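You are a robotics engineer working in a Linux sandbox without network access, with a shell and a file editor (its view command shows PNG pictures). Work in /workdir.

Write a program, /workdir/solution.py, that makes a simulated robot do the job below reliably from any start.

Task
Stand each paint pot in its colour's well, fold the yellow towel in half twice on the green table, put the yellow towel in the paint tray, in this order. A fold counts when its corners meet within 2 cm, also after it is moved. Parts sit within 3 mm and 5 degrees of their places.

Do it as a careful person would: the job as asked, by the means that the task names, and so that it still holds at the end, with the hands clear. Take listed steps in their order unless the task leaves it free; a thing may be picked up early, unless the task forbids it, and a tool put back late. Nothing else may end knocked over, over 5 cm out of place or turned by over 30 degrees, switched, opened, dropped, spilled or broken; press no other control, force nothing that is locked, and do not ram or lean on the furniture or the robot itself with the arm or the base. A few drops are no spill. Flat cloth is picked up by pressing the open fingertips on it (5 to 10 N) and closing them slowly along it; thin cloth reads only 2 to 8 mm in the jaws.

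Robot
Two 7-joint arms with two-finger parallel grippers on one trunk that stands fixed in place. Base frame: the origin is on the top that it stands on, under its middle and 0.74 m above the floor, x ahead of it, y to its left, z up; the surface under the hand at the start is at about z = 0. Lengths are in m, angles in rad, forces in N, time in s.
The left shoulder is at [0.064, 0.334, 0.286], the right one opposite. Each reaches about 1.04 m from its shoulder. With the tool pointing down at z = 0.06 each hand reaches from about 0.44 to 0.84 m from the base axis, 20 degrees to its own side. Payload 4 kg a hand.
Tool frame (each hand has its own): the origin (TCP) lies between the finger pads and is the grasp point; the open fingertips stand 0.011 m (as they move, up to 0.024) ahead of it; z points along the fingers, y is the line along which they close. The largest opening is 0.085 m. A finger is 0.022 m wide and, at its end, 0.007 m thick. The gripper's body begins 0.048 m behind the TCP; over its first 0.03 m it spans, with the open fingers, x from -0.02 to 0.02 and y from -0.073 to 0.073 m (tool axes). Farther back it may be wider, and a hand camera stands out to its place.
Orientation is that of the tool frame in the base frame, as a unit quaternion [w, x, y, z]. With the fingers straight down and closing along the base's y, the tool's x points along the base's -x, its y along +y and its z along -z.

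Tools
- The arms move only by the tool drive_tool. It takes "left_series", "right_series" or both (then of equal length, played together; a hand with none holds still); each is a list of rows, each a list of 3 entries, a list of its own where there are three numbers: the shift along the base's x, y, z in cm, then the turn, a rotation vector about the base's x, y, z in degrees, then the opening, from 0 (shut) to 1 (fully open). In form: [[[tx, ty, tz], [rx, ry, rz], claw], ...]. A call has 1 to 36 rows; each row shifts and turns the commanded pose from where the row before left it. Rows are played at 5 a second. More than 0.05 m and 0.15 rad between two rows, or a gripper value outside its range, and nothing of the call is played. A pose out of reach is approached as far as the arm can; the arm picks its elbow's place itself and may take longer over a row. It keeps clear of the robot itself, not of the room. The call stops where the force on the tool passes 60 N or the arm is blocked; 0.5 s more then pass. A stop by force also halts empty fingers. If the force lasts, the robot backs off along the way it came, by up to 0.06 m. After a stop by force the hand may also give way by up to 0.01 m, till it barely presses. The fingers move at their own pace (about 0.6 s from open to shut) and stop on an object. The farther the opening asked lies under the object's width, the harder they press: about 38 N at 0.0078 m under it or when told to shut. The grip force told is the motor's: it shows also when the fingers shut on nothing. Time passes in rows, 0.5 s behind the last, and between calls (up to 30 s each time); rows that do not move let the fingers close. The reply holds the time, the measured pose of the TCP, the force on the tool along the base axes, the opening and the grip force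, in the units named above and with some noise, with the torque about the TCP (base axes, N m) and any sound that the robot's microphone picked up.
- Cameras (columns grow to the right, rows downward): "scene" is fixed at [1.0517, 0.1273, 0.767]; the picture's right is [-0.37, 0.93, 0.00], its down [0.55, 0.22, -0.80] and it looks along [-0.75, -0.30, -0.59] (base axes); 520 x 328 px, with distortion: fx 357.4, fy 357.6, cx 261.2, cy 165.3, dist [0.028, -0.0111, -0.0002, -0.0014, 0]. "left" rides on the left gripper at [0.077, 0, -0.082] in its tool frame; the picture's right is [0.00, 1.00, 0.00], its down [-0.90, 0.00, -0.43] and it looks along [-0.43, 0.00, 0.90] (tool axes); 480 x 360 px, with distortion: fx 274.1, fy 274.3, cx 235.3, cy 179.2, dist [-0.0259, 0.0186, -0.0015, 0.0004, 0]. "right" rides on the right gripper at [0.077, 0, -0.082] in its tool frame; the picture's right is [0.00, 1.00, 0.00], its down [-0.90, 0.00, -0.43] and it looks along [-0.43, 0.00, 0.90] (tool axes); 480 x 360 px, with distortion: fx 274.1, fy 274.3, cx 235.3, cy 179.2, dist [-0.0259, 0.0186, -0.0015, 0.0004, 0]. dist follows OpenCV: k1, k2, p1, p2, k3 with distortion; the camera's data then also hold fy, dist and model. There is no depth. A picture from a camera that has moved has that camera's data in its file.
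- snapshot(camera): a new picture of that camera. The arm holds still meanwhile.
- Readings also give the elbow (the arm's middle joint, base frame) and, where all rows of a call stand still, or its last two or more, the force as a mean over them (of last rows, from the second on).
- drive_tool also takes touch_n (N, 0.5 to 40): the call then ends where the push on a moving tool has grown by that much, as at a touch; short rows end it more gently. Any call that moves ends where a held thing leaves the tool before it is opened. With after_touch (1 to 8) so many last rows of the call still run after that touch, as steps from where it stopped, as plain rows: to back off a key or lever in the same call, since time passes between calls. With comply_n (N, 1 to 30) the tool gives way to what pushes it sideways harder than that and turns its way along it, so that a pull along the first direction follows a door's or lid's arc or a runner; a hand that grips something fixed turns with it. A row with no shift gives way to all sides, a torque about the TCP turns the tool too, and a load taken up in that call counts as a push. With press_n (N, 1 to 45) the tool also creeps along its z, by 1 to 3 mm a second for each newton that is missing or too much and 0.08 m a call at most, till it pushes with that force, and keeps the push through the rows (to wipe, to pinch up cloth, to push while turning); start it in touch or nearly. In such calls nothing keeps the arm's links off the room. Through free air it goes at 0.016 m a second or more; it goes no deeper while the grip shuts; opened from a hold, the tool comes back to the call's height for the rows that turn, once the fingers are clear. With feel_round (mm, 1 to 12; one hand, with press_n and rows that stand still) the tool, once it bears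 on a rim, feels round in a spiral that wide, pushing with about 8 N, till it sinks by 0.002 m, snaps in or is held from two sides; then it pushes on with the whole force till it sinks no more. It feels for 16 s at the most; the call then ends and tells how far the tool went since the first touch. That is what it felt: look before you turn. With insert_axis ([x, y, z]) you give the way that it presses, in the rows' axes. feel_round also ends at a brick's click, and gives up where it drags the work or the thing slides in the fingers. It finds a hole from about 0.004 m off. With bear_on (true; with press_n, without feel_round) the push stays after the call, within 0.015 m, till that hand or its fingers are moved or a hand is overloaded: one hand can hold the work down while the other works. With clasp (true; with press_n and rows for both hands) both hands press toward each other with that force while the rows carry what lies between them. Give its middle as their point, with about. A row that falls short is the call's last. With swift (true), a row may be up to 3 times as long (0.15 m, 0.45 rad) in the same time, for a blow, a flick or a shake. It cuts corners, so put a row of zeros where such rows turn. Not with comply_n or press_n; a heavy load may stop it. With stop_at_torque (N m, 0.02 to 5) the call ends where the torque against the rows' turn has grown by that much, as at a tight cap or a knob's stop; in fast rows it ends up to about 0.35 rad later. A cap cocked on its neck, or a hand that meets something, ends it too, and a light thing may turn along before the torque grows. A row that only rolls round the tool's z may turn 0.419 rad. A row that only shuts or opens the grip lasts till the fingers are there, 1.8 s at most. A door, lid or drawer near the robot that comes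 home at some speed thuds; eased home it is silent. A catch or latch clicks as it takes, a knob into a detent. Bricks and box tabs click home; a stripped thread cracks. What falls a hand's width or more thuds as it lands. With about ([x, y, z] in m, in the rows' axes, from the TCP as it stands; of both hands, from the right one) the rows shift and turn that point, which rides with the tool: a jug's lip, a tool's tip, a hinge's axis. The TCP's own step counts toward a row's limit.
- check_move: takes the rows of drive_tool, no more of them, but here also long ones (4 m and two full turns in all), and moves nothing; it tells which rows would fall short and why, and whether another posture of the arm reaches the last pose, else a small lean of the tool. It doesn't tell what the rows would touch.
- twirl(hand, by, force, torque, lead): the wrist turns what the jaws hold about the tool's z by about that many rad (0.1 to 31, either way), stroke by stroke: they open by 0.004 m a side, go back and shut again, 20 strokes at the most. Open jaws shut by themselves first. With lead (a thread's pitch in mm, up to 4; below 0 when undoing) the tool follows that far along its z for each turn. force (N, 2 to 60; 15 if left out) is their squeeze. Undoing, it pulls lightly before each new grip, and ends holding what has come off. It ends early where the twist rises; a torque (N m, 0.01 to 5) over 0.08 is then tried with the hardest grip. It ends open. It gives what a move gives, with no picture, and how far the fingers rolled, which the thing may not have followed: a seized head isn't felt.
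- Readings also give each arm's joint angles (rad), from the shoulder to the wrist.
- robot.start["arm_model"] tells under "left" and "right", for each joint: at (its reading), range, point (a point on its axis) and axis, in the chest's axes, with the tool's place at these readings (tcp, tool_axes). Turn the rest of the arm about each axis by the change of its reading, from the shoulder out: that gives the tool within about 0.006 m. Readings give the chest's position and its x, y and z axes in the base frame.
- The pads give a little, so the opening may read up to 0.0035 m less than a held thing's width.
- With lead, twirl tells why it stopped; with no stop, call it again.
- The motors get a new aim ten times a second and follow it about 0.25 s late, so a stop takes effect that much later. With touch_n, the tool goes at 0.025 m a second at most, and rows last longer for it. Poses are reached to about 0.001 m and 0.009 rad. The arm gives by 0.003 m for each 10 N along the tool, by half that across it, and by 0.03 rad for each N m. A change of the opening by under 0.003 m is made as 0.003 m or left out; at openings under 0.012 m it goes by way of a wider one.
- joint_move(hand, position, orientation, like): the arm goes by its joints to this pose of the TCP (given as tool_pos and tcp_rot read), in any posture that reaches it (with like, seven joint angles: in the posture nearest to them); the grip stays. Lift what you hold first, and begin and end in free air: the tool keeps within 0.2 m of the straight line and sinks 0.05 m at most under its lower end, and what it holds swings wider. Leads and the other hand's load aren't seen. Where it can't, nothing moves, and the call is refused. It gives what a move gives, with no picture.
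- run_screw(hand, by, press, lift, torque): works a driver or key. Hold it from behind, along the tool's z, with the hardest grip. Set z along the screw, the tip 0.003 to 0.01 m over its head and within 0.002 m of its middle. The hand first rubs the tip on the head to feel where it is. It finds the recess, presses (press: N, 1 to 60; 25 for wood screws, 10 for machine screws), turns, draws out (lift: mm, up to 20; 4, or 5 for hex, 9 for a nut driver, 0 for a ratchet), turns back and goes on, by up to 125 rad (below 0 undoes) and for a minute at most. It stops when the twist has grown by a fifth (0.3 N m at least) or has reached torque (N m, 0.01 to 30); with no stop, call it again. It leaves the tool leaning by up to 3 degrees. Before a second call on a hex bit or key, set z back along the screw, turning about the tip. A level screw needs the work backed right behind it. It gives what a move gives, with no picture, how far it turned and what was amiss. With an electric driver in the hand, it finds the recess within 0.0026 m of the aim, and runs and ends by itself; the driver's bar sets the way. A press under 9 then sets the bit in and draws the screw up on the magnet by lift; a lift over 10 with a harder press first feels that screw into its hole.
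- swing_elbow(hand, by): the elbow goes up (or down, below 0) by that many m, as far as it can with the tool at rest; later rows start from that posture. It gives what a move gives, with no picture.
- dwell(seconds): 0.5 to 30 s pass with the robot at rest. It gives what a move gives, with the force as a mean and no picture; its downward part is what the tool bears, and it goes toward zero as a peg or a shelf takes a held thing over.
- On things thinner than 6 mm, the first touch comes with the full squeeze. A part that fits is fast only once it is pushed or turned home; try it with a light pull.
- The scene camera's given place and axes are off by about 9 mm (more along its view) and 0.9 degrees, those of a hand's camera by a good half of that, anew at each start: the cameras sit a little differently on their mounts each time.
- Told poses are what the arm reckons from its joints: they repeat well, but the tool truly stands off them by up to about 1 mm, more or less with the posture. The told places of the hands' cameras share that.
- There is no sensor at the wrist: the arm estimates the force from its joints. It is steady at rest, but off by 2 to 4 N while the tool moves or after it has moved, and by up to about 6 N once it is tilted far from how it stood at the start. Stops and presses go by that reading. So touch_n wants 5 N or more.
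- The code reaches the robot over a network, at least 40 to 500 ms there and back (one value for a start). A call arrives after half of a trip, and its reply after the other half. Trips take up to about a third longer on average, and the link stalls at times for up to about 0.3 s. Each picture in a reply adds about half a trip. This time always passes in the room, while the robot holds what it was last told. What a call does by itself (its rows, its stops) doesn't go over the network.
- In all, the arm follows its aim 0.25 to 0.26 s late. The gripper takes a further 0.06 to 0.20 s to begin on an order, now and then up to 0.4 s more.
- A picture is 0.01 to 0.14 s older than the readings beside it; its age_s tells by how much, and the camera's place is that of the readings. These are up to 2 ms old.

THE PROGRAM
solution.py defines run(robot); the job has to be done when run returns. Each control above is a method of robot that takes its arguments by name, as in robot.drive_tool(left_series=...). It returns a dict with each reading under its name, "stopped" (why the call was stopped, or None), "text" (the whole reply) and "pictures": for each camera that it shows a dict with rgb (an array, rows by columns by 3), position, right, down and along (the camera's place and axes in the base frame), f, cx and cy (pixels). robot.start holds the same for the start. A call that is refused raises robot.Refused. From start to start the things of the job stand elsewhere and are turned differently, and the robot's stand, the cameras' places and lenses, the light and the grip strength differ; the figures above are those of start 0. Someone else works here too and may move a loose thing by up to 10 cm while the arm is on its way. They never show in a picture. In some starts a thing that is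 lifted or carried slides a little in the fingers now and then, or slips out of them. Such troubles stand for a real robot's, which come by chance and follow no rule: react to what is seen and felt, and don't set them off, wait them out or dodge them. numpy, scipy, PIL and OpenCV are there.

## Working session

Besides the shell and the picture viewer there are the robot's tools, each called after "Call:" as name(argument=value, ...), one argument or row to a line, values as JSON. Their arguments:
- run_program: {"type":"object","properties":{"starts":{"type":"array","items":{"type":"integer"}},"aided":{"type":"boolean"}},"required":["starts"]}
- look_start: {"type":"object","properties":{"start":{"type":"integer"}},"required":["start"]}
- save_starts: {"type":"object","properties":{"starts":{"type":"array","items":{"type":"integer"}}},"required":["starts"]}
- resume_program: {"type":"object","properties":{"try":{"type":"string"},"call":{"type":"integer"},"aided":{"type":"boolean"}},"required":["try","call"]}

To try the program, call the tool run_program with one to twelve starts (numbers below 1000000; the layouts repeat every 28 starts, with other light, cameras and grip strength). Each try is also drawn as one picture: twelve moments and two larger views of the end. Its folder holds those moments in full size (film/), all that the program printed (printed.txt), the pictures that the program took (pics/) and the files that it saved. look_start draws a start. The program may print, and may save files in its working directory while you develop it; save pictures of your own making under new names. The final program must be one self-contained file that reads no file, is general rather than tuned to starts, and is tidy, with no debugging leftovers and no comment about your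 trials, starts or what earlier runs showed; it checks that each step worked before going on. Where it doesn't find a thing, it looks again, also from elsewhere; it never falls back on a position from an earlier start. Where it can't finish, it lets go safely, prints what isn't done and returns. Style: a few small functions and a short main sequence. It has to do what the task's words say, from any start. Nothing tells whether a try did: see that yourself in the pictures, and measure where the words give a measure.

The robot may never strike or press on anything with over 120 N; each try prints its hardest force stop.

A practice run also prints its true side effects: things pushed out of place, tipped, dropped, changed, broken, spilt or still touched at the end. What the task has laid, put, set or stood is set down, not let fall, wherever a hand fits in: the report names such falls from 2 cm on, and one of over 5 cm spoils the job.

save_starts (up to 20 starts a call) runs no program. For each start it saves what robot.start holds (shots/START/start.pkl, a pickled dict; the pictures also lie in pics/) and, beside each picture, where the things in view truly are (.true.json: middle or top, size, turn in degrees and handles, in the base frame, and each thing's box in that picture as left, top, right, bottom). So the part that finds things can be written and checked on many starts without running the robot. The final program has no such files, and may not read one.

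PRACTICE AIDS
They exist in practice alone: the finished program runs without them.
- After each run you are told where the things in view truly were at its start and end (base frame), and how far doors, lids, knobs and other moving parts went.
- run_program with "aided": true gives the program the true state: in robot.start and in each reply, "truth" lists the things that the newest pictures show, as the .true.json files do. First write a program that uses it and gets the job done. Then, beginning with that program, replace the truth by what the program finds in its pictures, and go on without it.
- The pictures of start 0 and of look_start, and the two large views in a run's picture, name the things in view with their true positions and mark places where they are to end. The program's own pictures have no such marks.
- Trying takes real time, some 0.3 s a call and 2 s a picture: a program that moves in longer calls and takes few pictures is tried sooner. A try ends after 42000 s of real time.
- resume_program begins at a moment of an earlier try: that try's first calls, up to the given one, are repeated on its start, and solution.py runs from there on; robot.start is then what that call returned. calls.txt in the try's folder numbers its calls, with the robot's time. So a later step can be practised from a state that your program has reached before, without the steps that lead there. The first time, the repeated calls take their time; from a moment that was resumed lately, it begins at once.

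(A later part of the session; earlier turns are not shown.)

```bash
cd /workdir; cat dev/p3_pots.py
```

```text
# ---------------------------------------------------------------- looking about

CAMERA, SIGHT = np.array([0.077, 0.0, -0.082]), np.array([-0.29, 0.0, 0.957])
BALL = unit(np.array([p for p in np.ndindex(3, 3, 3) if p != (1, 1, 1)]) - 1.0)


def view_pose(arms, hand, xy, height, twist=None):
    """The cost and pose for seeing xy from a height, with the last joint near twist; (inf, None) without one."""
    poses = np.array([pose_at(xy, 0, yaw, tilt) for yaw in range(0, 360, 15) for tilt in (0, 12, -12, 25, -25, 38, 50)])
    axes = tool_axes(poses)
    sight = axes @ SIGHT
    poses[:, :3] += sight * height / sight[:, 2:] - axes @ CAMERA
    if twist is None:
        twist = arms.twist(hand, arms.pose(hand))
    costs = np.abs(poses[:, 4]) / 12 + np.abs(arms.twist(hand, poses) - twist) / 60
    costs[arms.room(hand, poses, 1.0, other=arms.rest_pose(other_hand(hand))) < 0.006] = np.inf
    return (costs.min(), poses[np.argmin(costs)]) if np.isfinite(costs.min()) else (np.inf, None)


class Eyes:
    """Looks through the cameras and keeps what they have shown of the tray and the pots."""

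    def __init__(self, arms):
        self.arms = arms
        self.mounts = {camera: np.zeros(6) for camera in HANDS + ("scene",)}
        self.balance = {camera: (0, 0, 5) for camera in self.mounts}
        self.tray = self.palette = None
        self.pots, self.seated = {}, set()
        self.hand = HANDS[0]

    def robot_parts(self, camera):
        """Convex bodies for the parts of the robot that may stand in a camera's way."""
        arms, balls, fingers = self.arms, [TRUNK], []
        for hand in HANDS:
            pose, half = arms.pose(hand), arms.gap(hand) / 2
            own = arm_balls(hand, pose, arms.opening[hand], np.array(arms.reading[hand + "_elbow"]))
            balls.append(own[21:] if hand == camera else own)
            tip = finger_length(2 * half / FULL_GAP) + 0.001
            boxes = (0.012, [half - 0.0005, half + 0.011], [-0.02, tip]), (0.02, [half, 0.075], [-0.06, -0.012])
            fingers += [carried(pose, np.array([[x, side * y, z] for x in (-wide, wide) for y in ys for z in zs]))
                        for side in (1, -1) for wide, ys, zs in boxes]
        return fingers + [ball[:3] + ball[3] * BALL for ball in np.vstack(balls)]

    def picture(self, camera):
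        data = self.arms.robot.snapshot(camera=camera)["pictures"][camera]
        picture = Picture(data, self.mounts[camera], self.robot_parts(camera), self.balance[camera])
        self.balance[camera] = picture.balance
        return picture

    def look(self, xy, height, hands=HANDS, twist=None):
        """A hand camera's picture of a place, or None where no hand gets a view of it."""
        views = [(*view_pose(self.arms, hand, xy, height, twist), hand) for hand in hands]
        for _, pose, hand in sorted(views, key=lambda view: view[0] + (view[2] != self.hand)):
            if pose is not None and not self.arms.go(hand, pose, 1.0):
                self.hand = hand
                return self.picture(hand)
        return None

    def find_workplace(self):
        """Finds table and tray roughly in the scene camera's picture."""
        for attempt in range(3):
            picture = self.picture("scene")
            table_score, self.arms.table = find_table(picture)
            tray_score, self.tray = find_tray(picture, Rectangle(self.arms.table.middle, 0, [0.5, 0.5]),
                                              range(0, 360, 5), 0.006, self.seated)
            self.note_towel(picture)
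            if table_score > 0.25 and tray_score > 0.35:
                return
            self.arms.rest(HANDS[attempt % 2])
        raise GiveUp("the green table with the paint tray was not found")

    def tray_in(self, picture):
        """The share of the tray's edges that a picture shows, and the place where they fit best."""
        around = Rectangle(self.tray.middle, 0, [0.11, 0.11])
        trays = [find_tray(picture, around, self.tray.yaw + flip + np.arange(-12, 13, 1.5), 0.002, self.seated)[1]
                 for flip in (0, 180)]
        fits = [fit_edges(lambda numbers: [tray_edges(picture, numbers, self.seated)], tray.place(),
                          np.array([0.01, 0.01, 3]), (5, 3)) for tray in trays + [self.tray]]
        return best_of((share * (count > 90), place) for place, share, count in fits)

    def calibrate(self):
        """Measures the tray, the table's front edge and how the hand cameras sit; False if the tray was not seen."""
        views, guesses = [], [self.tray.place()]
        for hand in sorted(HANDS, key=lambda hand: distance(SHOULDER[hand][:2], self.tray.middle)):
            for twist, along in ((0, 0.02), (-110, -0.04), (110, 0.09)):
                picture = self.look(self.tray.world([along, -0.06]), 0.33, [hand], twist)
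                share, place = (0, None) if picture is None else self.tray_in(picture)
                if picture is not None:
                    views.append((hand, picture))
                if share > 0.3:
                    self.tray = Rectangle(place[:2], place[2], TRAY_HALF)
        pictures = [picture for _, picture in views]

        def model(numbers):
            mounts = dict(zip(HANDS, numbers[3:].reshape(2, 6)))
            return [tray_edges(picture.remount(mounts[hand]), numbers[:3], self.seated) for hand, picture in views]

        guesses += [np.r_[self.tray.world(slip * (WELLS[1] - WELLS[0])), self.tray.yaw] for slip in (0, -1, 1)]
        spread = np.r_[0.01, 0.01, 2, np.tile([0.001, 0.001] + [0.0015] * 4, 2)]
        fits = [fit_edges(model, np.r_[guess, np.zeros(12)], spread, (10, 7, 5, 3, 2, 2)) for guess in guesses if views]
        share, numbers = best_of((share, numbers) for numbers, share, _ in fits)
        if share < 0.6:
            return False
        model(numbers)
        self.tray = Rectangle(numbers[:2], numbers[2], TRAY_HALF)
        self.mounts.update(zip(HANDS, numbers[3:].reshape(2, 6)))
        if self.palette is None:
            self.read_labels(pictures)
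        self.measure_front_edge(pictures)
        return True

    def survey(self):
        """Finds table, tray and towel, and the pots that are in view meanwhile."""
        for attempt in range(3):
            if attempt or self.tray is None:
                self.find_workplace()
            if self.calibrate():
                break
        else:
            raise GiveUp("the hand cameras did not find the paint tray")
        heap = self.arms.things["towel"]
        picture = self.look(heap[:, :2].mean(0), 0.4) if len(heap) else None
        if picture is not None:
            self.note_towel(picture)
            self.note_pots(picture)

    def read_labels(self, pictures):
        points = raised(self.tray.world(LABELS[:, None] + [[-0.007, 0], [0, 0], [0.007, 0]]), TRAY_TOP)
        colours, seen = map(np.array, zip(*[picture.look_at(points) for picture in pictures]))
        if not seen.any((0, 2)).all():
            raise GiveUp("not all the wells' colours could be seen")
        self.palette = np.array([np.median(colours[:, k][seen[:, k]], 0) for k in range(len(WELLS))])

    def measure_front_edge(self, pictures):
        """Shifts and turns the table to where the green ends in these pictures."""
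        table, ends = self.arms.table, []
        grid = np.mgrid[-0.5:0.5:0.01, -0.07:0.07:0.001].transpose(1, 2, 0)[..., ::-1] + [TABLE_HALF[0], 0]
        for picture in pictures:
            colours, seen = picture.look_at(raised(table.world(grid), 0))
            green = is_green(colours) & seen
            last = np.maximum(grid.shape[1] - 1 - np.argmax(ndimage.binary_opening(green, np.ones((1, 6)))[:, ::-1], 1), 0)
            ends += [grid[row, k] for row, k in enumerate(last) if k < grid.shape[1] - 8 and seen[row, k:k + 8].all()]
        if len(ends) > 20:
            x, y = np.transpose(ends)
            slope, shift = least_squares(lambda line: line[0] * y + line[1] - x, [0, np.median(x)], loss="cauchy",
                                         f_scale=0.002).x
            self.arms.table = Rectangle(table.world([shift + 0.001 - TABLE_HALF[0], 0]),
                                        table.yaw - np.degrees(slope), TABLE_HALF)

    def follow_tray(self, picture):
        """Measures the tray anew in a close picture; False if it is no longer where it stood."""
        place, share, count = fit_edges(lambda numbers: [tray_edges(picture, numbers, self.seated)], self.tray.place(),
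                                        np.array([0.004, 0.004, 0.3]), (9, 4, 2))
        found = share > 0.5 and count > 20
        if found:
            self.tray = Rectangle(place[:2], place[2], TRAY_HALF)
            for number in self.seated:
                self.keep(number, self.well(number))
        return found

    def well(self, number):
        """A pot as it stands in its well."""
        return Pot(raised(self.tray.world(WELLS[number]), TRAY_FLOOR + POT_HEIGHT / 2))

    def note_towel(self, picture):
        """Keeps the hands off the heap that the towel lies in."""
        grid = self.arms.table.world(plan_grid(self.arms.table, 0.003))
        colours, seen = picture.look_at(raised(grid, 0.025))
        heap = largest_patch(ndimage.binary_closing(is_yellow(colours) & seen & (self.tray.depth(grid) < 0), iterations=4))
        depth = ndimage.distance_transform_edt(heap)[::8, ::8] * 0.003
        radii = np.minimum(0.02 + 0.7 * depth[depth > 0], 0.085)
        self.arms.things["towel"] = np.c_[raised(grid[::8, ::8][depth > 0], 0), radii]

    def masks(self, picture):
        """The pots' colours in a picture, without the label and the well that share each."""
        masks = pot_masks(picture, self.palette)
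        for number, (label, well) in enumerate(zip(LABELS, WELLS)):
            shapes = [Rectangle(label, 0, LABEL_HALF + 0.002).corners()]
            if number not in self.seated:
                shapes.append(well + (WELL_RADIUS + 0.002) * direction(np.arange(0, 360, 30)))
            for shape in shapes:
                masks[number][:, picture.shadow(raised(self.tray.world(shape), TRAY_TOP))] = False
        return masks

    def keep(self, number, pot):
        """Notes where a pot is, or with None that it is not known."""
        self.pots.pop(number, None), self.arms.things.pop(number, None)
        if pot is not None:
            self.pots[number], self.arms.things[number] = pot, pot.balls()

    def fallen(self):
        """The known pots that do not stand on the table."""
        return {number for number, pot in self.pots.items() if pot.axis[2] < 0.95 or self.tray.depth(pot.middle) > 0
                or pot.middle[2] > POT_HEIGHT / 2 + 0.006}

    def confirm(self, number, picture):
        """True if a close picture shows the standing pot, which is then measured in it with its neighbours."""
        if number in self.note_pots(picture):
            return True
        score, pot = fit_pot([(picture, self.masks(picture)[number])], upright, self.pots[number].middle[:2],
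                             [0.004] * 2, 0.005)
        self.keep(number, pot)
        return score > 0.35

    def check_seated(self, numbers, picture):
        """Counts these pots as seated where a picture shows them in their wells; True if all are."""
        self.seated.update(numbers)
        self.follow_tray(picture)
        masks = self.masks(picture)
        for number in numbers:
            well = self.well(number)
            score, pot = fit_pot([(picture, masks[number])], lambda shift: Pot(well.middle + raised(shift, 0)), [0, 0],
                                 [0.004] * 2, 0.004, POT_HEIGHT)
            self.keep(number, well)
            if score < 0.25 or distance(pot.middle, well.middle) > 0.003:
                self.seated.remove(number)
                self.keep(number, None)
        return self.seated.issuperset(numbers)

    def note_pots(self, picture):
        """Notes the pots that stand on the table in a picture; gives their numbers."""
        masks, found = self.masks(picture), []
        for number in set(range(len(WELLS))) - self.seated - self.fallen():
            score, pot = standing_pot(picture, masks[number], self.arms.table)
            if score > 0.45 and self.tray.depth(pot.middle) < 0:
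                self.keep(number, pot)
                found.append(number)
        return found

    def inspect(self, number, xy):
        """Measures a pot that may have fallen over near xy from two sides; None if it is not there."""
        first = self.look(xy, 0.24)
        if first is None or not colour_patches(first, self.masks(first)[number], self.arms.table):
            return None
        twist = self.arms.twist(self.hand, self.arms.pose(self.hand))
        second = self.look(xy, 0.24, [self.hand], twist - np.copysign(120, twist)) or first
        views = [(picture, self.masks(picture)[number]) for picture in (first, second)]
        patches = [colour_patches(*view, self.arms.table) for view in views]
        crossings = sorted((crossing(first.position, a, second.position, b) for a in patches[0] for b in patches[1]),
                           key=lambda pair: pair[0])
        score, pot = best_of(fallen_pot(views, middle) for miss, middle in crossings[:3]
                             if miss < 0.012 and -0.01 < middle[2] < 0.11)
        return pot if score > 0.35 else None

    def found_in_wells(self, numbers):
        picture = self.look(self.tray.world(WELLS[numbers].mean(0)), 0.23 + 0.015 * len(numbers))
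        return picture is not None and self.check_seated(numbers, picture)

    def search(self, number, near=None):
        """Looks for a pot near where it was, then where the scene camera shows its colour, then all over the table."""
        self.keep(number, None)
        if near is not None and not (self.tray.depth(near) > 0 and self.found_in_wells([number])):
            self.keep(number, self.inspect(number, near))
        if number in self.pots:
            return
        scene, table = self.picture("scene"), self.arms.table
        hints = [middle[:2] for middle in colour_patches(scene, pot_masks(scene, self.palette)[number], table)
                 if self.tray.depth(middle) < 0.0]
        places = [table.world([x, y]) for y in (-0.45, -0.15, 0.15, 0.45) for x in (0.22, 0.0, -0.2)]
        suspects = []
        for xy in hints[:3] + sorted(places, key=lambda xy: 0 if near is None else distance(xy, near)):
            picture = self.look(xy, 0.34)
            if picture is not None:
                if number in self.note_pots(picture):
                    return
                masks = self.masks(picture)[number]
                suspects += [(overlap(picture, masks, Pot(middle)), middle[:2])
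                             for middle in colour_patches(picture, masks, table)]
        self.found_in_wells([number])
        for _, xy in sorted(suspects, key=lambda suspect: -suspect[0])[:4]:
            if number not in self.pots:
                self.keep(number, self.inspect(number, xy))


# ---------------------------------------------------------------- the pots

POT_OPENING, POT_GRIP, CARRY_HEIGHT = 0.62, 0.3, 0.062
Move = namedtuple("Move", "cost hand take put target")


def holding_poses(pot, yaws):
    """Poses that hold a pot by its lid, and for each how far the hand leans against the pot's axis."""
    yaws, against = [grid.ravel() for grid in np.meshgrid(yaws, np.arange(-168, 181, 12))]
    tilts = wrap(against + np.degrees(np.arctan2(direction(yaws) @ pot.axis[:2], pot.axis[2])))
    poses = np.c_[np.tile(pot.rim(POT_HEIGHT - LID_HEIGHT / 2, 0, 0), (len(yaws), 1)), yaws, tilts, 0 * yaws]
    poses[:, :3] -= 0.01 * tool_axes(poses)[..., 2]
    lowest = pot.hull()[:, 2].min() + 0.004 + TIP * np.cos(np.radians(tilts)) + 0.011 * np.abs(np.sin(np.radians(tilts)))
    poses[:, 2] = np.maximum(poses[:, 2], lowest)
    return poses[np.abs(tilts) <= 61], against[np.abs(tilts) <= 61]


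def holds(arms, number, pot, yaws=None):
    """The best way to hold a pot at a place, as (cost, pose), for each hand and lean against the pot's axis."""
    if yaws is None:
        yaws = np.arange(0, 360, 15) if abs(pot.axis[2]) > 0.99 else heading(pot.axis) + np.array([0, 180])
    (poses, against), best = holding_poses(pot, yaws), {}
    for hand in HANDS:
        resting = arms.rest_pose(other_hand(hand))
        room = np.min([arms.room(hand, poses + [0, 0, rise, 0, 0, 0], POT_OPENING, [number], resting)
                       for rise in (0, 0.03, CARRY_HEIGHT)], 0)
        costs = (np.abs(poses[:, 4]) / 12 + 400 * np.maximum(0.012 - room, 0) + np.abs(arms.twist(hand, poses)) / 90
                 + distance(poses[:, :2], SHOULDER[hand][:2]))
        for k in sorted(np.flatnonzero(room > 0.001), key=lambda k: -costs[k]):
            best[hand, against[k]] = costs[k], poses[k]
    return best


def transfer(takes, puts, target):
    """The cheapest move that takes and puts with the same grip."""
    return min((Move(takes[key][0] + puts[key][0], key[0], takes[key][1], puts[key][1], target)
                for key in takes if key in puts), key=lambda move: move.cost, default=None)


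def free_spots(arms, eyes, number):
    """Places on the table with room for a pot, the nearest to it first."""
    spots = arms.table.world(plan_grid(arms.table, 0.05).reshape(-1, 2))
    others = np.vstack([TRUNK] + [balls for name, balls in arms.things.items() if name != number])
    clear = ball_gap(raised(raised(spots, 0.02), 0.02)[:, None], others) > 0.035
    spots = spots[clear & (arms.table.depth(spots) > 0.07) & (eyes.tray.depth(spots) < -0.06)]
    return spots[np.argsort(distance(spots, eyes.pots[number].middle[:2]))]


def plan_move(arms, eyes, number):
    """Into the well if one grip can do that, else upright to a handier spot, else laid so that it can be stood up."""
    pot, well = eyes.pots[number], eyes.well(number)
    takes, at_well = holds(arms, number, pot), holds(arms, number, well, eyes.tray.yaw + np.array([0, 180]))
    direct = transfer(takes, at_well, well) if pot.axis[2] > 0.9 else None
    if direct or not takes:
        return direct

    def by_way_of(stops, onward):
        ways = []
        for stop in stops:
            there = holds(arms, number, stop)
            first = transfer(takes, there, stop)
            second = first and transfer(there, onward(stop), None)
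            if second:
                ways.append(first._replace(cost=first.cost + second.cost + 10 * distance(stop.middle, pot.middle)))
            if len(ways) == 8:
                break
        return min(ways, key=lambda way: way.cost, default=None)

    spots = free_spots(arms, eyes, number)
    return by_way_of((upright(spot) for spot in spots), lambda stop: at_well) or by_way_of(
        (Pot(raised(spot, LID_RADIUS), axis) for spot in spots[:20] for axis in raised(direction(np.r_[:360:45]), 0)),
        lambda stop: holds(arms, number, upright(stop.middle[:2])))


def in_hand(pot, pose):
    axes = tool_axes(pose)
    return Pot((pot.middle - pose[:3]) @ axes, pot.axis @ axes)


def held_at(held, pose):
    axes = tool_axes(pose)
    return Pot(pose[:3] + axes @ held.middle, axes @ held.axis)


def pose_for(held, target, near):
    """The pose close to near that brings a held pot onto target."""
    turn = Rotation.align_vectors([target.axis], [held_at(held, near).axis])[0].as_matrix()
    pose = np.r_[near[:3], tool_angles(turn @ tool_axes(near), near[3])]
    pose[:3] += target.middle - held_at(held, pose).middle
    return pose


def measure_held(picture, held, pose):
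    """How the pot sits in the hand now; it may have slid or turned between the pads."""
    lid, down = held.rim(POT_HEIGHT - LID_HEIGHT / 2, 0, 0), -tool_axes(pose)[2]
    scale = picture.focal[0] / distance(held_at(held, pose).middle, picture.position)

    def slid(numbers):
        turn = Rotation.from_rotvec(raised(numbers[3:], 0)).as_matrix()
        return Pot(lid + turn @ (held.middle - lid) + numbers[:3], turn @ held.axis)

    def fit(guess, spread, play):
        numbers, share, count = fit_edges(lambda values: [held_at(slid(values), pose).edges(picture, steepest=6)], guess,
                                          np.array(spread), np.maximum(np.array([play, 0.003, 0.001]) * scale, 2))
        return share * count, slid(numbers)

    score, pot = fit(np.zeros(5), [0.0007] * 3 + [0.01] * 2, 0.002)
    other_score, other = best_of(fit(np.r_[drop * down, 0, turn], [0.002, 0.001, 0.003, 0.04, 0.08], 0.003)
                                 for drop in (0, 0.004, 0.008, -0.004) for turn in (0, -0.2, 0.2))
    return other if other_score > 1.2 * score else pot


def holding_pot(arms, hand):
    return 0.0275 < arms.gap(hand) < 0.038


def let_go(arms, hand):
    arms.load.pop(hand, None)
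    arms.grip({hand: POT_OPENING})
    arms.move(hand, lifted(arms.pose(hand), CARRY_HEIGHT), step=0.03)


def reach_pot(arms, eyes, number):
    """Brings an open hand over a pot and makes sure that it is there; gives the planned move, or None."""
    for _ in range(4):
        if number not in eyes.pots:
            eyes.search(number)
        move = plan_move(arms, eyes, number) if number in eyes.pots.keys() - eyes.seated else None
        if move is None or arms.go(move.hand, lifted(move.take, CARRY_HEIGHT), POT_OPENING, 0.12):
            return None
        expected, eyes.hand = eyes.pots[number].middle, move.hand
        if number in eyes.fallen():
            return move
        if not eyes.confirm(number, eyes.picture(move.hand)):
            eyes.search(number, expected[:2])
            continue
        shift = eyes.pots[number].middle - expected
        move.take[:3] += shift
        if np.linalg.norm(shift) < 0.015 and arms.room(move.hand, move.take, None, [number], False)[0] > -0.003:
            return move
    return None


def lower_pot(arms, hand, goal, height):
    """Lines the pot up at a height over goal and lowers it till it touches; True if it came all the way down."""
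    arms.move(hand, lifted(goal, height + 0.02), lifted(goal, height + 0.001), step=0.03)
    arms.move(hand, lifted(goal, height))
    arms.move(hand, lifted(goal, -0.003), step=0.005, touch_n=10)
    return arms.pose(hand)[2] - goal[2] < 0.007


def put_pot(arms, eyes, number, move, gripped):
    """Carries the held pot to the move's target and sets it down; False if it is not there in the end."""
    hand, target = move.hand, move.target
    into_well = eyes.tray.depth(target.middle) > 0
    hovers = [lifted(move.put, CARRY_HEIGHT) + np.r_[aside * into_well * eyes.tray.axes[1], 0, 0, 0, 0]
              for aside in (0.055, -0.055, 0)]
    hover = next((pose for pose in hovers if arms.room(hand, pose)[0] > 0), hovers[-1])
    for attempt in range(3):
        if arms.travel(hand, hover, lowest=hover[2]) or not holding_pot(arms, hand):
            return False
        picture = eyes.picture(hand)
        held = measure_held(picture, gripped, arms.pose(hand))
        picture.hide([held_at(held, arms.pose(hand)).hull(0.003)])
        if into_well:
            if not eyes.follow_tray(picture):
                return False
            target = eyes.well(number)
        goal = pose_for(held, target, move.put)
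        down = lower_pot(arms, hand, goal, TRAY_TOP if into_well else 0.01)
        if into_well and attempt and not down and holding_pot(arms, hand):
            arms.play({hand: np.array([arms.pose(hand)] * 3)}, press_n=8, feel_round=3, insert_axis=[0, 0, -1])
            down = arms.pose(hand)[2] - goal[2] < 0.007
        if down and holding_pot(arms, hand):
            let_go(arms, hand)
            eyes.keep(number, target)
            if into_well:
                eyes.check_seated([number], eyes.picture(hand))
            elif number in eyes.fallen():
                eyes.search(number, target.middle[:2])
            return number in eyes.seated or not into_well
    return False


def move_pot(arms, eyes, number):
    """Moves a pot one step towards its well; False if that did not work."""
    move = reach_pot(arms, eyes, number)
    if move is None:
        return False
    hand, pot = move.hand, eyes.pots[number]
    arms.move(hand, lifted(move.take, 0.03), step=0.02)
    arms.move(hand, move.take, step=0.005, touch_n=10)
    if distance(arms.pose(hand)[:3], move.take[:3]) < 0.006:
        arms.grip({hand: POT_GRIP})
    taken_at = arms.pose(hand)
    if holding_pot(arms, hand):
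        held = in_hand(pot, taken_at)
        held.middle[1] = held.axis[1] = 0
        arms.load[hand] = held.balls()
        eyes.keep(number, None)
        if put_pot(arms, eyes, number, move, held):
            return True
    astray = holding_pot(arms, hand)
    if astray and not arms.travel(hand, lifted(taken_at, 0.03), lowest=taken_at[2] + CARRY_HEIGHT):
        lower_pot(arms, hand, taken_at, 0.01)
    let_go(arms, hand)
    near = arms.pose(hand)[:2]
    if astray:
        eyes.survey()
    eyes.search(number, near)
    return False


def fill_wells(arms, eyes):
    """Stands every pot in its well, starting at the robot's end of the row."""
    effort = np.zeros(len(WELLS))
    while True:
        if len(eyes.seated) == len(WELLS):
            eyes.found_in_wells([5, 6, 7, 8])
            eyes.found_in_wells([0, 1, 2, 3, 4])
        waiting = [number for number in range(len(WELLS)) if number not in eyes.seated]
        if not waiting:
            return
        number = min(waiting, key=lambda k: int(effort[k]))
        if effort[number] >= 4:
            raise GiveUp(f"{len(waiting)} of the pots could not be stood in their wells")
        effort[number] += 0.15 if move_pot(arms, eyes, number) else 0.5
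```

```bash
cd /workdir; cat dev/p4_towel.py; cat dev/p5_main.py
```

```text
# ---------------------------------------------------------------- the towel: seeing and moving it

# Places on the bench are [u, v]: u runs outward from the table's front edge and v along it, to the robot's left.
# A hand leans outward about that edge and splays, away from the other hand, along it.

SIZES = np.array([[0.395, 0.295], [0.295, 0.1975], [0.1975, 0.1475]])
CELL, BENCH_DEPTH, LAYER = 0.002, 0.375, 0.001
OVERHANGS, GRIP_DEPTH, LEAN, SPLAY = (0.018, 0.018, 0.022), 0.02, 27, 10
PRESS_OPENING, PRESS_FORCE = 0.15, 8
FOLD_ALLOWANCE = np.array([-0.002, 0.005])  # the inner layer of the second fold has the shorter way round


class Mishap(Exception):
    """A step with the towel has gone wrong and may be tried anew."""


def towel_in(picture, points):
    """For a grid of points: which show the towel, which its white stripes, and which are in view."""
    colours, seen = picture.look_at(points)
    yellow = ndimage.binary_opening(is_yellow(colours) & seen)
    bright = seen & (colours[..., 0] > -0.14) & (colours[..., 2] > -0.25)
    towel = yellow | (bright & ndimage.maximum_filter(yellow, 19))
    return np.array([towel, towel & (colours[..., 1] < 0.3), seen])


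class Outline:
    """The towel from above, as the bench's places that it covers."""

    def __init__(self, grid, towel, white):
        covered = largest_patch(towel)
        self.points, self.white = grid[covered], white[covered]
        self.share = len(self.points) * CELL ** 2 / SIZES[0].prod()

    def farthest(self, way):
        return self.points[np.argmax(self.points @ way)]

    def pin(self, way, rearmost):
        """A place for a fingertip just inside the farthest point that lies ahead of the rearmost u."""
        point = self.points[np.argmax(self.points @ way - (self.points[:, 0] < rearmost))]
        return point + 0.027 * unit(self.points[distance(self.points, point) < 0.05].mean(0) - point)

    def is_corner(self, point):
        """False where the outline is too blunt for a corner that lies flat."""
        return np.sum(distance(self.points, point) < 0.02) * CELL ** 2 < 0.37 * np.pi * 0.02 ** 2

    def box(self, yaw=0):
        """The smallest rectangle round the towel, its x axis near yaw."""
        turn = cv2.minAreaRect(np.float32(self.points))[2]
        frame = Rectangle([0, 0], yaw + (turn - yaw + 45) % 90 - 45, [0, 0])
        low, high = frame.local(self.points).min(0), frame.local(self.points).max(0)
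        return Rectangle(frame.world((low + high) / 2), wrap(frame.yaw), (high - low + CELL) / 2)

    def lengthwise(self):
        """The box whose x axis runs across the stripes."""
        def banding(box):
            bands = np.int32((box.local(self.points)[:, 0] + 1) / 0.004)
            return np.sum(np.bincount(bands, self.white) ** 2 / np.maximum(np.bincount(bands), 1))

        return max(self.box(0), self.box(90), key=banding)

    def hangs_lengthwise(self):
        """True if the towel is open to its full width, with one end over the table's edge."""
        box = self.lengthwise()
        return (abs(box.yaw) < 25 and self.share > 0.6 and abs(2 * box.half[1] - SIZES[0, 1] - 0.004) < 0.015
                and min(map(self.overhang, self.end(box)[:, 1] + [-0.025, 0.025])) > 0)

    def end(self, box):
        """The left and the right corner at the end of a box."""
        return np.array([self.farthest([1, SIDE[hand]] @ box.axes) for hand in HANDS])

    def overhang(self, v):
        return self.points[np.abs(self.points[:, 1] - v) < 0.008, 0].max(initial=-1) + CELL / 2

    def has_clean_hem(self, box):
        """True if the end of the box is a short side of the towel with nothing of it tucked away."""
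        corners = self.end(box)
        hem = Rectangle(corners.mean(0), heading(corners[0] - corners[1]) - 90, [0, 0]).local(self.points)[:, 0]
        plain = self.white[hem > -0.027].mean() < 0.015 and 2 * box.half[0] > SIZES[0, 0] - 0.008
        whole = plain or self.white[hem > -0.007].mean() > 0.5
        return (whole and all(map(self.is_corner, corners)) and hem.max() < 0.012
                and abs(distance(*corners) - SIZES[0, 1] + 0.003) < 0.011)

    def is_folded(self, folds, slack=0.016):
        """True if the towel fills a rectangle of the size that so many folds leave."""
        size = np.sort(2 * self.box().half)[::-1]
        return np.abs(size - SIZES[folds]).max() < slack and self.share * 2 ** folds > 0.92


class Bench:
    """The stretch of the table's front edge where both hands work on the towel."""

    def __init__(self, arms, eyes):
        self.arms, self.eyes = arms, eyes
        self.edge = Rectangle(arms.table.world([TABLE_HALF[0], 0]), arms.table.yaw, [0, 0])
        self.edge.middle = self.edge.world([0, -self.edge.middle[1] / self.edge.axes[1, 1]])
        self.edge.middle = self.edge.world([0, self.beside_tray(0.19)])
        rim = raised(eyes.tray.corners(), TRAY_TOP / 2)
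        arms.things["tray"] = balls_along(rim, np.roll(rim, 1, 0), 18, 0.012).reshape(-1, 4)
        self.towel_v = self.edge.local(arms.things.pop("towel")).mean(0)[1]
        self.hems, self.cameras, self.depths = 0, dict(SIDE), np.full(2, GRIP_DEPTH)

    def beside_tray(self, radius):
        """The v nearest to 0 that is this far from the tray."""
        side, sides = np.sign(self.arms.table.local(self.eyes.tray.middle)[1]), self.edge.local(self.eyes.tray.corners())
        return side * min((side * sides[:, 1]).min() - radius, 0)

    def poses(self, hand, tips, leans, splays, opening=0.0):
        """Poses with the fingertips' middle at [u, v, z] that close across the table's edge."""
        tips, yaw = np.asarray(tips, float), self.edge.yaw - 90 * self.cameras[hand]
        leans, tilts = np.broadcast_arrays(np.atleast_1d(leans), -splays * SIDE[hand] * self.cameras[hand])
        turns = Rotation.from_rotvec(leans[:, None] * raised(self.edge.axes[1], 0), degrees=True).as_matrix()
        angles = tool_angles(turns @ tool_axes(np.outer(tilts, [0, 0, 0, 0, 1, 0]) + [0, 0, 0, yaw, 0, 0]), yaw)
        places = np.broadcast_to(raised(self.edge.world(tips[..., :2]), tips[..., 2]), angles.shape)
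        return with_tips_at(np.c_[places, angles], opening)

    def spare_wrists(self, u, v):
        """Has the cameras outside the hands, but for the one whose last joint would be near its end at [u, v]."""
        self.cameras = dict(SIDE)
        twists = {hand: abs(self.arms.twist(hand, self.poses(hand, [u, v + SIDE[hand] * 0.08, 0], 0, 0)[0]))
                  for hand in HANDS}
        if max(twists.values()) > 135:
            self.cameras[max(twists, key=twists.get)] *= -1

    def stances(self, tips, lean, splay=SPLAY, opening=0.0):
        """For the left and right fingertips' places, the nearest lean and splay that the arms have room for."""
        changes, choices = np.mgrid[-60:61:5, -15:41:5].reshape(2, -1).T, []
        for hand, place in zip(HANDS, tips):
            poses = self.poses(hand, place, *(changes + [lean, splay]).T, opening)
            lack = np.maximum(0.004 - self.arms.room(hand, poses, opening, other=False), 0)
            costs = np.sum(changes ** 2, 1) + 1e6 * lack
            best = np.argsort(costs)[:90]
            choices.append((costs[best], arm_balls(hand, poses[best], opening), changes[best] + [lean, splay]))
        costs, balls, stances = zip(*choices)
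        costs = costs[0][:, None] + costs[1] + 2e5 * np.maximum(0.012 - ball_gap(balls[0][:, None], balls[1]), 0)
        return np.array([stance[k] for stance, k in zip(stances, np.unravel_index(np.argmin(costs), costs.shape))])

    def pair(self, tips, lean, splay=SPLAY, opening=0.0):
        return {hand: self.poses(hand, place, *stance, opening)[0]
                for hand, place, stance in zip(HANDS, tips, self.stances(tips, lean, splay, opening))}

    def tips(self, hand):
        return np.r_[self.edge.local(self.arms.tips(hand)), self.arms.tips(hand)[2]]

    def go(self, goals, opening):
        """Takes both empty hands to their goals, together if there is room for that."""
        arms = self.arms
        paths = {hand: arms.route(hand, goal, 0.12) for hand, goal in goals.items()}
        if all(path is not None for path in paths.values()):
            count = max(map(len, paths.values()))
            paths = {hand: path[np.minimum(np.arange(count), len(path) - 1)] for hand, path in paths.items()}
            if arms.pair_room(paths) > 0 and not arms.play(paths, dict.fromkeys(HANDS, opening)):
                return
        for attempt in range(3):
            for hand in HANDS * (attempt == 2):
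                arms.rest(hand)
            if not any([arms.travel(hand, goal, opening, 0.12) for hand, goal in goals.items()]):
                return
        raise Mishap("the hands found no way to the towel")

    def move(self, stops, step=0.04, **options):
        """Moves both hands along straight lines."""
        paths = self.arms.straight(stops, step)
        stopped = "no room for the hands" if self.arms.pair_room(paths) < -0.012 else self.arms.play(paths, **options)
        if stopped:
            raise Mishap(stopped)

    def abreast(self, u, v, z):
        """Places for the fingertips either side of this one, as far apart as they are."""
        half = distance(*[self.tips(hand)[:2] for hand in HANDS]) / 2
        return [[u, v + SIDE[hand] * half, z] for hand in HANDS]

    def lead(self, *stops, step=0.04):
        """Leads the hands abreast through stops of [u, v, z, lean]."""
        pairs = [self.pair(self.abreast(*stop[:3]), stop[3]) for stop in stops]
        self.move({hand: [pair[hand] for pair in pairs] for hand in HANDS}, step)

    def views(self, grid, z=0.002, hidden=()):
        views = [self.eyes.picture(hand) for hand in HANDS]
        for picture in views:
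            picture.hide(hidden)
        return [towel_in(picture, raised(self.edge.world(grid), z)) for picture in views]

    def grid(self, v):
        return plan_grid(Rectangle([0, 0], 0, [0.3, 0.37]), CELL) + [-0.18, v]

    def look_down(self, v):
        """Takes the hands over the bench so that each camera looks in from its side."""
        self.cameras = dict(SIDE)
        goals = self.pair([[-0.11, v + SIDE[hand] * 0.155, 0.28] for hand in HANDS], 10, 0, 1.0)
        for hand, goal in goals.items():
            goal[3] += np.clip(self.arms.twist(hand, goal), -140, 140) - self.arms.twist(hand, goal)
        self.go(goals, 1.0)
        for hand in HANDS:
            self.arms.untwist(hand)

    def survey(self):
        """The towel's outline, each half from the hand camera on its side."""
        tray = [np.vstack([raised(self.eyes.tray.corners(), z) for z in (0, TRAY_FLOOR + POT_HEIGHT)])]
        for _ in range(3):
            v, grid = self.towel_v, self.grid(self.towel_v)
            self.look_down(v)
            left, right = self.views(grid, hidden=tray)
            outline = Outline(grid, *np.where(left[2] & ((grid[..., 1] > v) | ~right[2]), left, right)[:2])
            if outline.share < 0.08:
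                self.eyes.note_towel(self.eyes.picture("scene"))
                seen = self.edge.local(self.arms.things.pop("towel"))
            else:
                seen = outline.points
            if len(seen):
                self.towel_v = (seen[:, 1].min() + seen[:, 1].max()) / 2
            if outline.share >= 0.08 and abs(self.towel_v - v) < 0.085:
                return outline
        raise GiveUp("the towel was not found on the table")

    def stroke_poses(self, hand, stroke, other):
        """The ways for a hand to lead its fingertips through rows of [u, v, turn], leaning off the other and the trunk."""
        arms, apart = self.arms, (stroke - other)[:, :2] @ self.edge.axes
        tips = raised(self.edge.world(stroke[:, :2]), 0.005 + finger_length(PRESS_OPENING) - TIP)
        asides = sum(unit(away) * np.clip(rate * (0.21 - np.linalg.norm(away, axis=1, keepdims=True)), 0, 20)
                     for away, rate in ((apart, 130), (tips[:, :2], 200)))
        ways = [np.array([arms.unwound(hand, arms.leaning(hand, place, yaw + turn, aside))
                          for place, turn, aside in zip(tips, stroke[:, 2], asides)]) for yaw in range(0, 360, 30)]
        for poses in ways:  # a leaning fingertip bears on its corner
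            poses[:, 2] += 0.01 * np.linalg.norm(tool_axes(poses)[:, :2, 2], axis=1)
        return [poses for poses in ways if np.abs(np.diff(poses[:, 3])).max() < 90
                and arms.room(hand, poses, PRESS_OPENING, other=False).min() > 0]

    def slide(self, strokes):
        """Presses the left and the right fingertips on the towel and draws them along; False if they have no room."""
        arms, strokes = self.arms, np.array(strokes, float)
        counts = np.abs(np.diff(strokes, axis=1) / [0.09, 0.09, 15]).max((0, 2)).astype(int) + 1
        strokes = np.array([np.vstack([stroke[:1], *map(arms.line, stroke, stroke[1:], counts)]) for stroke in strokes])
        ways = map(self.stroke_poses, HANDS, strokes, strokes[::-1])
        pairs = [(arms.room(HANDS[0], left, PRESS_OPENING, other=right).min(), dict(zip(HANDS, (left, right))))
                 for left, right in product(*ways)]
        if all(room < -0.006 for room, _ in pairs):
            return False
        _, paths = min(pairs, key=lambda pair: -300 * min(pair[0], 0.01) + sum(
            abs(path[0, 3] - arms.pose(hand)[3]) / 90 for hand, path in pair[1].items()))
        self.go({hand: at_height(path[0], 0.11) for hand, path in paths.items()}, PRESS_OPENING)
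        self.move({hand: path[:1] for hand, path in paths.items()}, 0.025)
        arms.play({hand: np.array([arms.pose(hand)] * 3) for hand in HANDS}, press_n=PRESS_FORCE)
        rows = arms.straight({hand: path[1:] + (arms.pose(hand) - path[0]) * [0, 0, 1, 0, 0, 0]
                              for hand, path in paths.items()}, 0.025)
        for _ in range(3):
            if not arms.play(rows, press_n=PRESS_FORCE):
                break
            rows = arms.straight({hand: [at_height(path[-1], arms.pose(hand)[2])] for hand, path in paths.items()}, 0.025)
        self.lift_off(0)
        self.towel_v = strokes[:, -1, 1].mean()
        return True

    def lift_off(self, way):
        """Raises the hands from the towel, slanting outward (way 1) or inward (-1)."""
        steps = np.c_[np.outer([0.022, 0.04, 0.04], way * self.edge.axes[0]), [0.004, 0.025, 0.08], np.zeros((3, 3))]
        stops = {hand: self.arms.pose(hand) + steps for hand in HANDS}
        for first in range(3):
            if not self.arms.play(self.arms.straight({hand: stops[hand][first:] for hand in HANDS}, 0.025)):
                break

    def shift(self, box, places):
        """Slides the towel as a whole, from its box through places of [u, v, yaw] for that box."""
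        places, (length, width) = np.array([box.place(), *places]), box.half - [0.05, 0.02]
        ahead, aside = min(length, 0.078), min(width, 0.078)
        for pins in ([[length - 0.025, width], [length - 0.025, -width]], [[0, width], [0, -width]],
                     [[-ahead, aside], [ahead, -aside]], [[ahead, aside], [-ahead, -aside]]):
            strokes = np.array([[np.r_[Rectangle(place[:2], place[2], box.half).world(pin), place[2] - box.yaw]
                                 for place in places] for pin in pins])
            strokes = strokes[np.argsort(-strokes[:, 0, 1])]
            abreast = np.abs(heading(strokes[0] - strokes[1]) - 90).max() < 62
            if abreast and strokes[..., 0].max() < -0.018 and self.slide(strokes):
                self.hems += places[-1, 2] - box.yaw
                return
        raise Mishap("the hands have no room to slide the towel")

    def scoop_rows(self, hand, v, overhang, layers, lean, splay):
        """Poses and openings that take the outer finger down past the hem, in under it and up, and then shut."""
        outward, droop = direction(-lean), 0.003 * (overhang / 0.022) ** 2
        top = layers * LAYER + 0.004 + 0.011 * abs(np.sin(np.radians(splay)))
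        low = max(-droop - 0.018 * outward[0], top + 0.003 + FULL_GAP * outward[1])
        under = max(overhang - 0.004 + (low + droop) * np.tan(np.radians(lean)), 0.005)
        rows = [(overhang + 0.01, 0.05, 1), (overhang + 0.01, low, 1), (under, low, 1), (0.005, top, 1)]
        rows += [(0.005, top, opening) for opening in np.linspace(1, 0, 10)[1:]]
        middles = [(np.array([u, z]) - opening * FULL_GAP / 2 * outward, opening) for u, z, opening in rows]
        return np.array([self.arms.unwound(hand, self.poses(hand, [u, v, z], lean, splay, opening)[0])
                         for (u, z), opening in middles])

    def scoop(self, outline, inset, layers, bound_for=(-0.25, 0)):
        """Grips the side of the towel that hangs over the table's edge, this far in from its corners."""
        self.spare_wrists(*bound_for)
        corners = outline.end(outline.box())
        self.depths, places = corners[:, 0] + CELL / 2, corners[:, 1] + [-inset, inset]
        stances = self.stances([[-0.005, v, 0.06] for v in places], LEAN, SPLAY, 1.0)
        rows = {hand: self.scoop_rows(hand, v, outline.overhang(v), layers, *stance)
                for hand, v, stance in zip(HANDS, places, stances)}
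        self.go({hand: poses[0] for hand, poses in rows.items()}, 1.0)
        self.move({hand: poses[1:2] for hand, poses in rows.items()}, 0.025)
        self.move({hand: poses[2:4] for hand, poses in rows.items()}, 0.007)
        openings = np.r_[np.linspace(1, 0, 10)[1:], 0, 0, 0]
        self.arms.play({hand: np.vstack([poses[3:], poses[-1], poses[-1]]) for hand, poses in rows.items()},
                       dict.fromkeys(HANDS, openings))
        self.check_grip()

    def holding(self):
        return [self.arms.opening[hand] == 0 and 0.0008 < self.arms.gap(hand) < 0.016 for hand in HANDS]

    def check_grip(self):
        if not all(self.holding()):
            raise Mishap("the towel is not in both hands")

    def release(self, way):
        """Lets go so that the gripped hem falls outward (way 1) or inward (-1)."""
        self.arms.play({hand: np.array([lifted(self.arms.pose(hand), 0.002)] * 2) for hand in HANDS},
                       dict.fromkeys(HANDS, 0.3))
        self.lift_off(way)

    def put_down(self):
        """Lays whatever the hands still hold on the bench."""
        if any(self.holding()) and min(self.tips(hand)[2] for hand in HANDS) > 0.02:
            for stop in [(-0.16, 0, max(self.tips(HANDS[0])[2], 0.25), 0), (-0.25, 0, 0.025, 0)] * 2:
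                with suppress(Mishap):
                    self.lead(stop)
            self.towel_v = 0
        self.release(0)

    def corners_ahead(self, way):
        """The corners that lie on the table ahead of the hands, and whether they lie flat."""
        grid, corners, flat = self.grid(0), [], True
        for hand, (towel, white, _) in zip(HANDS, self.views(grid)):
            outline = Outline(grid, towel & (way * (grid[..., 0] - self.tips(hand)[0]) > 0.015), white)
            if outline.share < 0.003:
                raise Mishap("the towel's lower half is not where it should be")
            corners.append(outline.farthest([way, SIDE[hand]]) + np.array([way, SIDE[hand]]) * CELL)
            flat &= outline.is_corner(corners[-1] - np.array([way, SIDE[hand]]) * CELL)
        return np.array(corners), flat

    def lay_on(self, corners, way, layers):
        """Brings the held corners onto these and lets go."""
        hem = Rectangle(corners.mean(0), heading(corners[0] - corners[1]) - 90, [0, 0])
        places = np.array(self.abreast(*FOLD_ALLOWANCE, 0))[:, :2] - way * np.outer(self.depths, [1, 0])
        tips = raised(hem.world(places), 0.009 + layers * LAYER)
        self.move({hand: [pose] for hand, pose in self.pair(tips, max(way * LEAN, -4)).items()}, 0.015)
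        self.check_grip()
        self.release(way)


# ---------------------------------------------------------------- the towel: spreading, folding and putting away

def pin_choices(bench, outline, headings):
    """Places for both hands near the towel's ends that face these ways; the later ones are less exact."""
    for choice in range(12):
        ways = direction(np.array(headings) + bench.arms.random.normal(0, 4 * choice, 2))
        yield np.array([outline.pin(way, 0.012 * choice - 0.41) for way in ways])


def pull_apart(bench, outline, way):
    """Draws two opposite ends of the towel as far apart as its diagonal is long."""
    corners = np.array([[-way * 0.125, 0.178], [way * 0.125, -0.178]])
    goals = corners + [-0.165, bench.beside_tray(0.255)]
    for pins in pin_choices(bench, outline, heading(corners)):
        if bench.slide(raised(np.stack([pins, goals], 1), 0)):
            return


def draw_over_edge(bench, outline):
    """Pushes the towel by its rear corners till it hangs from the table's edge, and draws it back up."""
    ahead = max(np.ptp(outline.points[:, 0]) - 0.33, 0)
    for pins in pin_choices(bench, outline, (135, -135)):
        pins += ahead * unit(outline.points.mean(0) - pins)
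        sides = bench.beside_tray(0.255) + np.clip(distance(*pins) / 2 + 0.008, 0.08, 0.182) * np.array([1, -1])
        if bench.slide([[[*pin, 0], [-0.024, v, 0], [-0.29, v, 0]] for pin, v in zip(pins, sides)]):
            return


def best_end(outline):
    """The box that ends at the short side best fit to be gripped: clean, near the table's edge, showing its hem."""
    box = outline.lengthwise()
    return min(box, outline.box(box.yaw + 180), key=lambda end: (
        not outline.has_clean_hem(end), abs(end.yaw) > 135,
        -outline.white[end.local(outline.points)[:, 0] > end.half[0] - 0.012].mean()))


def spread(bench, outline):
    """Spreads the towel till it lies open; gives its outline."""
    for passes in range(7):
        if outline.hangs_lengthwise() and (passes or outline.share < 0.85):
            return bring_to_edge(bench, outline, 0, 0)
        if outline.share > 0.85 and (passes > 2 or outline.share > 0.92 and outline.has_clean_hem(best_end(outline))):
            return outline
        pull_apart(bench, outline, (-1) ** passes)
        draw_over_edge(bench, bench.survey())
        outline = bench.survey()
    raise Mishap("the towel does not spread")


def bring_to_edge(bench, outline, yaw, folds, beyond=0.0):
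    """Slides the towel's side that faces yaw just over the table's edge, at first beyond that; gives the outline."""
    overhang, full_length = OVERHANGS[folds], SIZES[folds, 0] + 2 * CELL
    for _ in range(7):
        box = outline.box(yaw)
        front = np.array([[outline.overhang(v), v] for v in outline.end(box)[:, 1] + [-0.025, 0.025]])
        ahead, places = box.half[0], []
        if abs(box.yaw) > 25:
            radius = np.linalg.norm(box.half)
            spot = [-min(radius, BENCH_DEPTH - radius), bench.beside_tray(radius + 0.01)]
            places = [[*spot, box.yaw - np.clip(box.yaw, -103, 103) * part] for part in np.linspace(0, 1, 8)]
        elif not beyond and abs(front[:, 1].mean()) < 0.02 and np.abs(front[:, 0] - overhang).max() < 0.0055:
            return outline
        elif (front[:, 0].max() > 0 and front[:, 0].min() < 0.012
              and box.middle[0] - box.half[0] > overhang - full_length + 0.006):
            ahead = full_length - box.half[0]  # the rest may hang out of sight
        else:
            box = Rectangle(box.middle, heading(front[0] - front[1]) - 90, box.half)
            ahead = box.local(front)[0, 0]
        yaw = places[-1][2] if places else 0
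        if abs(yaw) < 1:
            places += [[overhang + more - ahead, 0, 0] for more in ([beyond, 0] if beyond else [0])]
            beyond = 0
        bench.shift(box, places)
        outline = bench.survey()
    raise Mishap("the towel does not come to the table's edge")


def first_fold(bench, outline):
    """Takes the towel by a short side, lets it hang, draws it back onto the table and folds it forward."""
    outline = spread(bench, outline)
    for yaw, beyond in ((best_end(outline).yaw, 0.07), (0, 0.14), (180, 0.07), (0, 0.14)):
        outline = bring_to_edge(bench, outline, yaw, 0, beyond)
        if outline.has_clean_hem(outline.box()):
            break
    else:
        raise Mishap("neither short side of the towel lies flat")
    bench.scoop(outline, 0.03, 1)
    free = SIZES[0, 0] - GRIP_DEPTH
    bench.lead((0, 0, 0.05, LEAN / 2))
    for _ in range(3):
        bench.lead((-0.03, 0, 0.7 * free, 0), (0, 0, free + 0.01, 0), (0.035, 0, free, 0), (0.035, 0, free - 0.06, 0))
        bench.lead((-0.12, 0, 0.26, 0), (-0.29, 0, 0.19, 10), (-0.27, 0, 0.145, 10), (-0.19, 0, 0.13, 10),
                   (-0.125, 0, 0.085, 10))
        corners, flat = bench.corners_ahead(1)
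        if flat:
            break
    bench.hems = 0
    bench.lay_on(corners, 1, 1)


def second_fold(bench, outline):
    """Turns the towel so that its hems lie to the left, and folds the side at the table's edge backward."""
    bench.scoop(bring_to_edge(bench, outline, bench.hems - 90, 1), 0.015, 2)
    bench.lead((0.01, 0, 0.04, LEAN), (0.03, 0, 0.11, 10), (-0.03, 0, 0.115, 0), (-0.095, 0, 0.08, 0), step=0.025)
    bench.lay_on(bench.corners_ahead(-1)[0], -1, 2)


def into_tray(bench, outline):
    """Turns the hems to the table's edge, carries the towel by them and lays it along the tray."""
    (u, v), free = bench.edge.local(bench.eyes.tray.world([0, 0.02])), SIZES[2, 0] - GRIP_DEPTH
    bench.scoop(bring_to_edge(bench, outline, bench.hems, 2), 0.015, 4, (u - 0.1, v))
    end = u + SIZES[2, 0] / 2 - GRIP_DEPTH
    bench.lead((0, 0, 0.05, LEAN / 2), (-0.04, 0, 0.15, 0),
               *np.linspace((-0.08, 0, 0.25, 0), (end - free - 0.02, v, 0.25, 0), 5), step=0.03)
    bench.check_grip()
    bench.lead((end - free - 0.02, v, free + 0.03, 0), (end - free + 0.04, v, free - 0.02, 0),
               (end - 0.05, v, 0.07, 15), (end, v, 0.018, LEAN), step=0.025)
    bench.release(1)


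def towel_in_tray(eyes):
    """The towel's outline in the tray's axes, or None where the tray holds no towel."""
    picture = eyes.look(eyes.tray.world([0, -0.01]), 0.36)
    if picture is None:
        raise GiveUp("the towel could not be checked in the tray")
    eyes.follow_tray(picture)
    picture.hide([eyes.well(number).hull(0.004) for number in range(len(WELLS))])
    grid = plan_grid(Rectangle([0, 0], 0, [0.25, 0.16]), CELL) + [0, 0.075]
    colours, seen = picture.look_at(raised(eyes.tray.world(grid), 0.012))
    yellow = ndimage.binary_opening(is_yellow(colours) & (colours[..., 1] > 0.53) & seen, iterations=2)
    outline = Outline(grid, ndimage.binary_closing(yellow, iterations=5), yellow)
    return outline if outline.share > 0.1 and eyes.tray.depth(eyes.tray.world(outline.points.mean(0))) > 0.05 else None


def put_towel_away(arms, eyes):
    """Does whichever step the towel's outline calls for, till it lies folded in the tray."""
    bench = Bench(arms, eyes)
    for _ in range(8):
        try:
            outline = bench.survey()
            step = into_tray if outline.is_folded(2) else second_fold if outline.is_folded(1) else first_fold
            step(bench, outline)
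        except Mishap:
            bench.put_down()
            continue
        outline = towel_in_tray(eyes) if step is into_tray else None
        if outline is not None:
            if 2 * outline.box().half.max() > SIZES[2, 0] + 0.025:
                raise GiveUp("the towel lies in the tray, but no longer neatly folded")
            return
    raise GiveUp("the towel is not folded twice and laid in the tray")


def run(robot):
    arms = Arms(robot)
    eyes = Eyes(arms)
    left_to_do = "the pots and the towel"
    try:
        eyes.survey()
        fill_wells(arms, eyes)
        left_to_do = "the towel"
        put_towel_away(arms, eyes)
    except (GiveUp, robot.Refused) as reason:
        print(f"Not done: {left_to_do}; {reason}.")
    for hand in HANDS if arms.table else ():
        arms.rest(hand)
```

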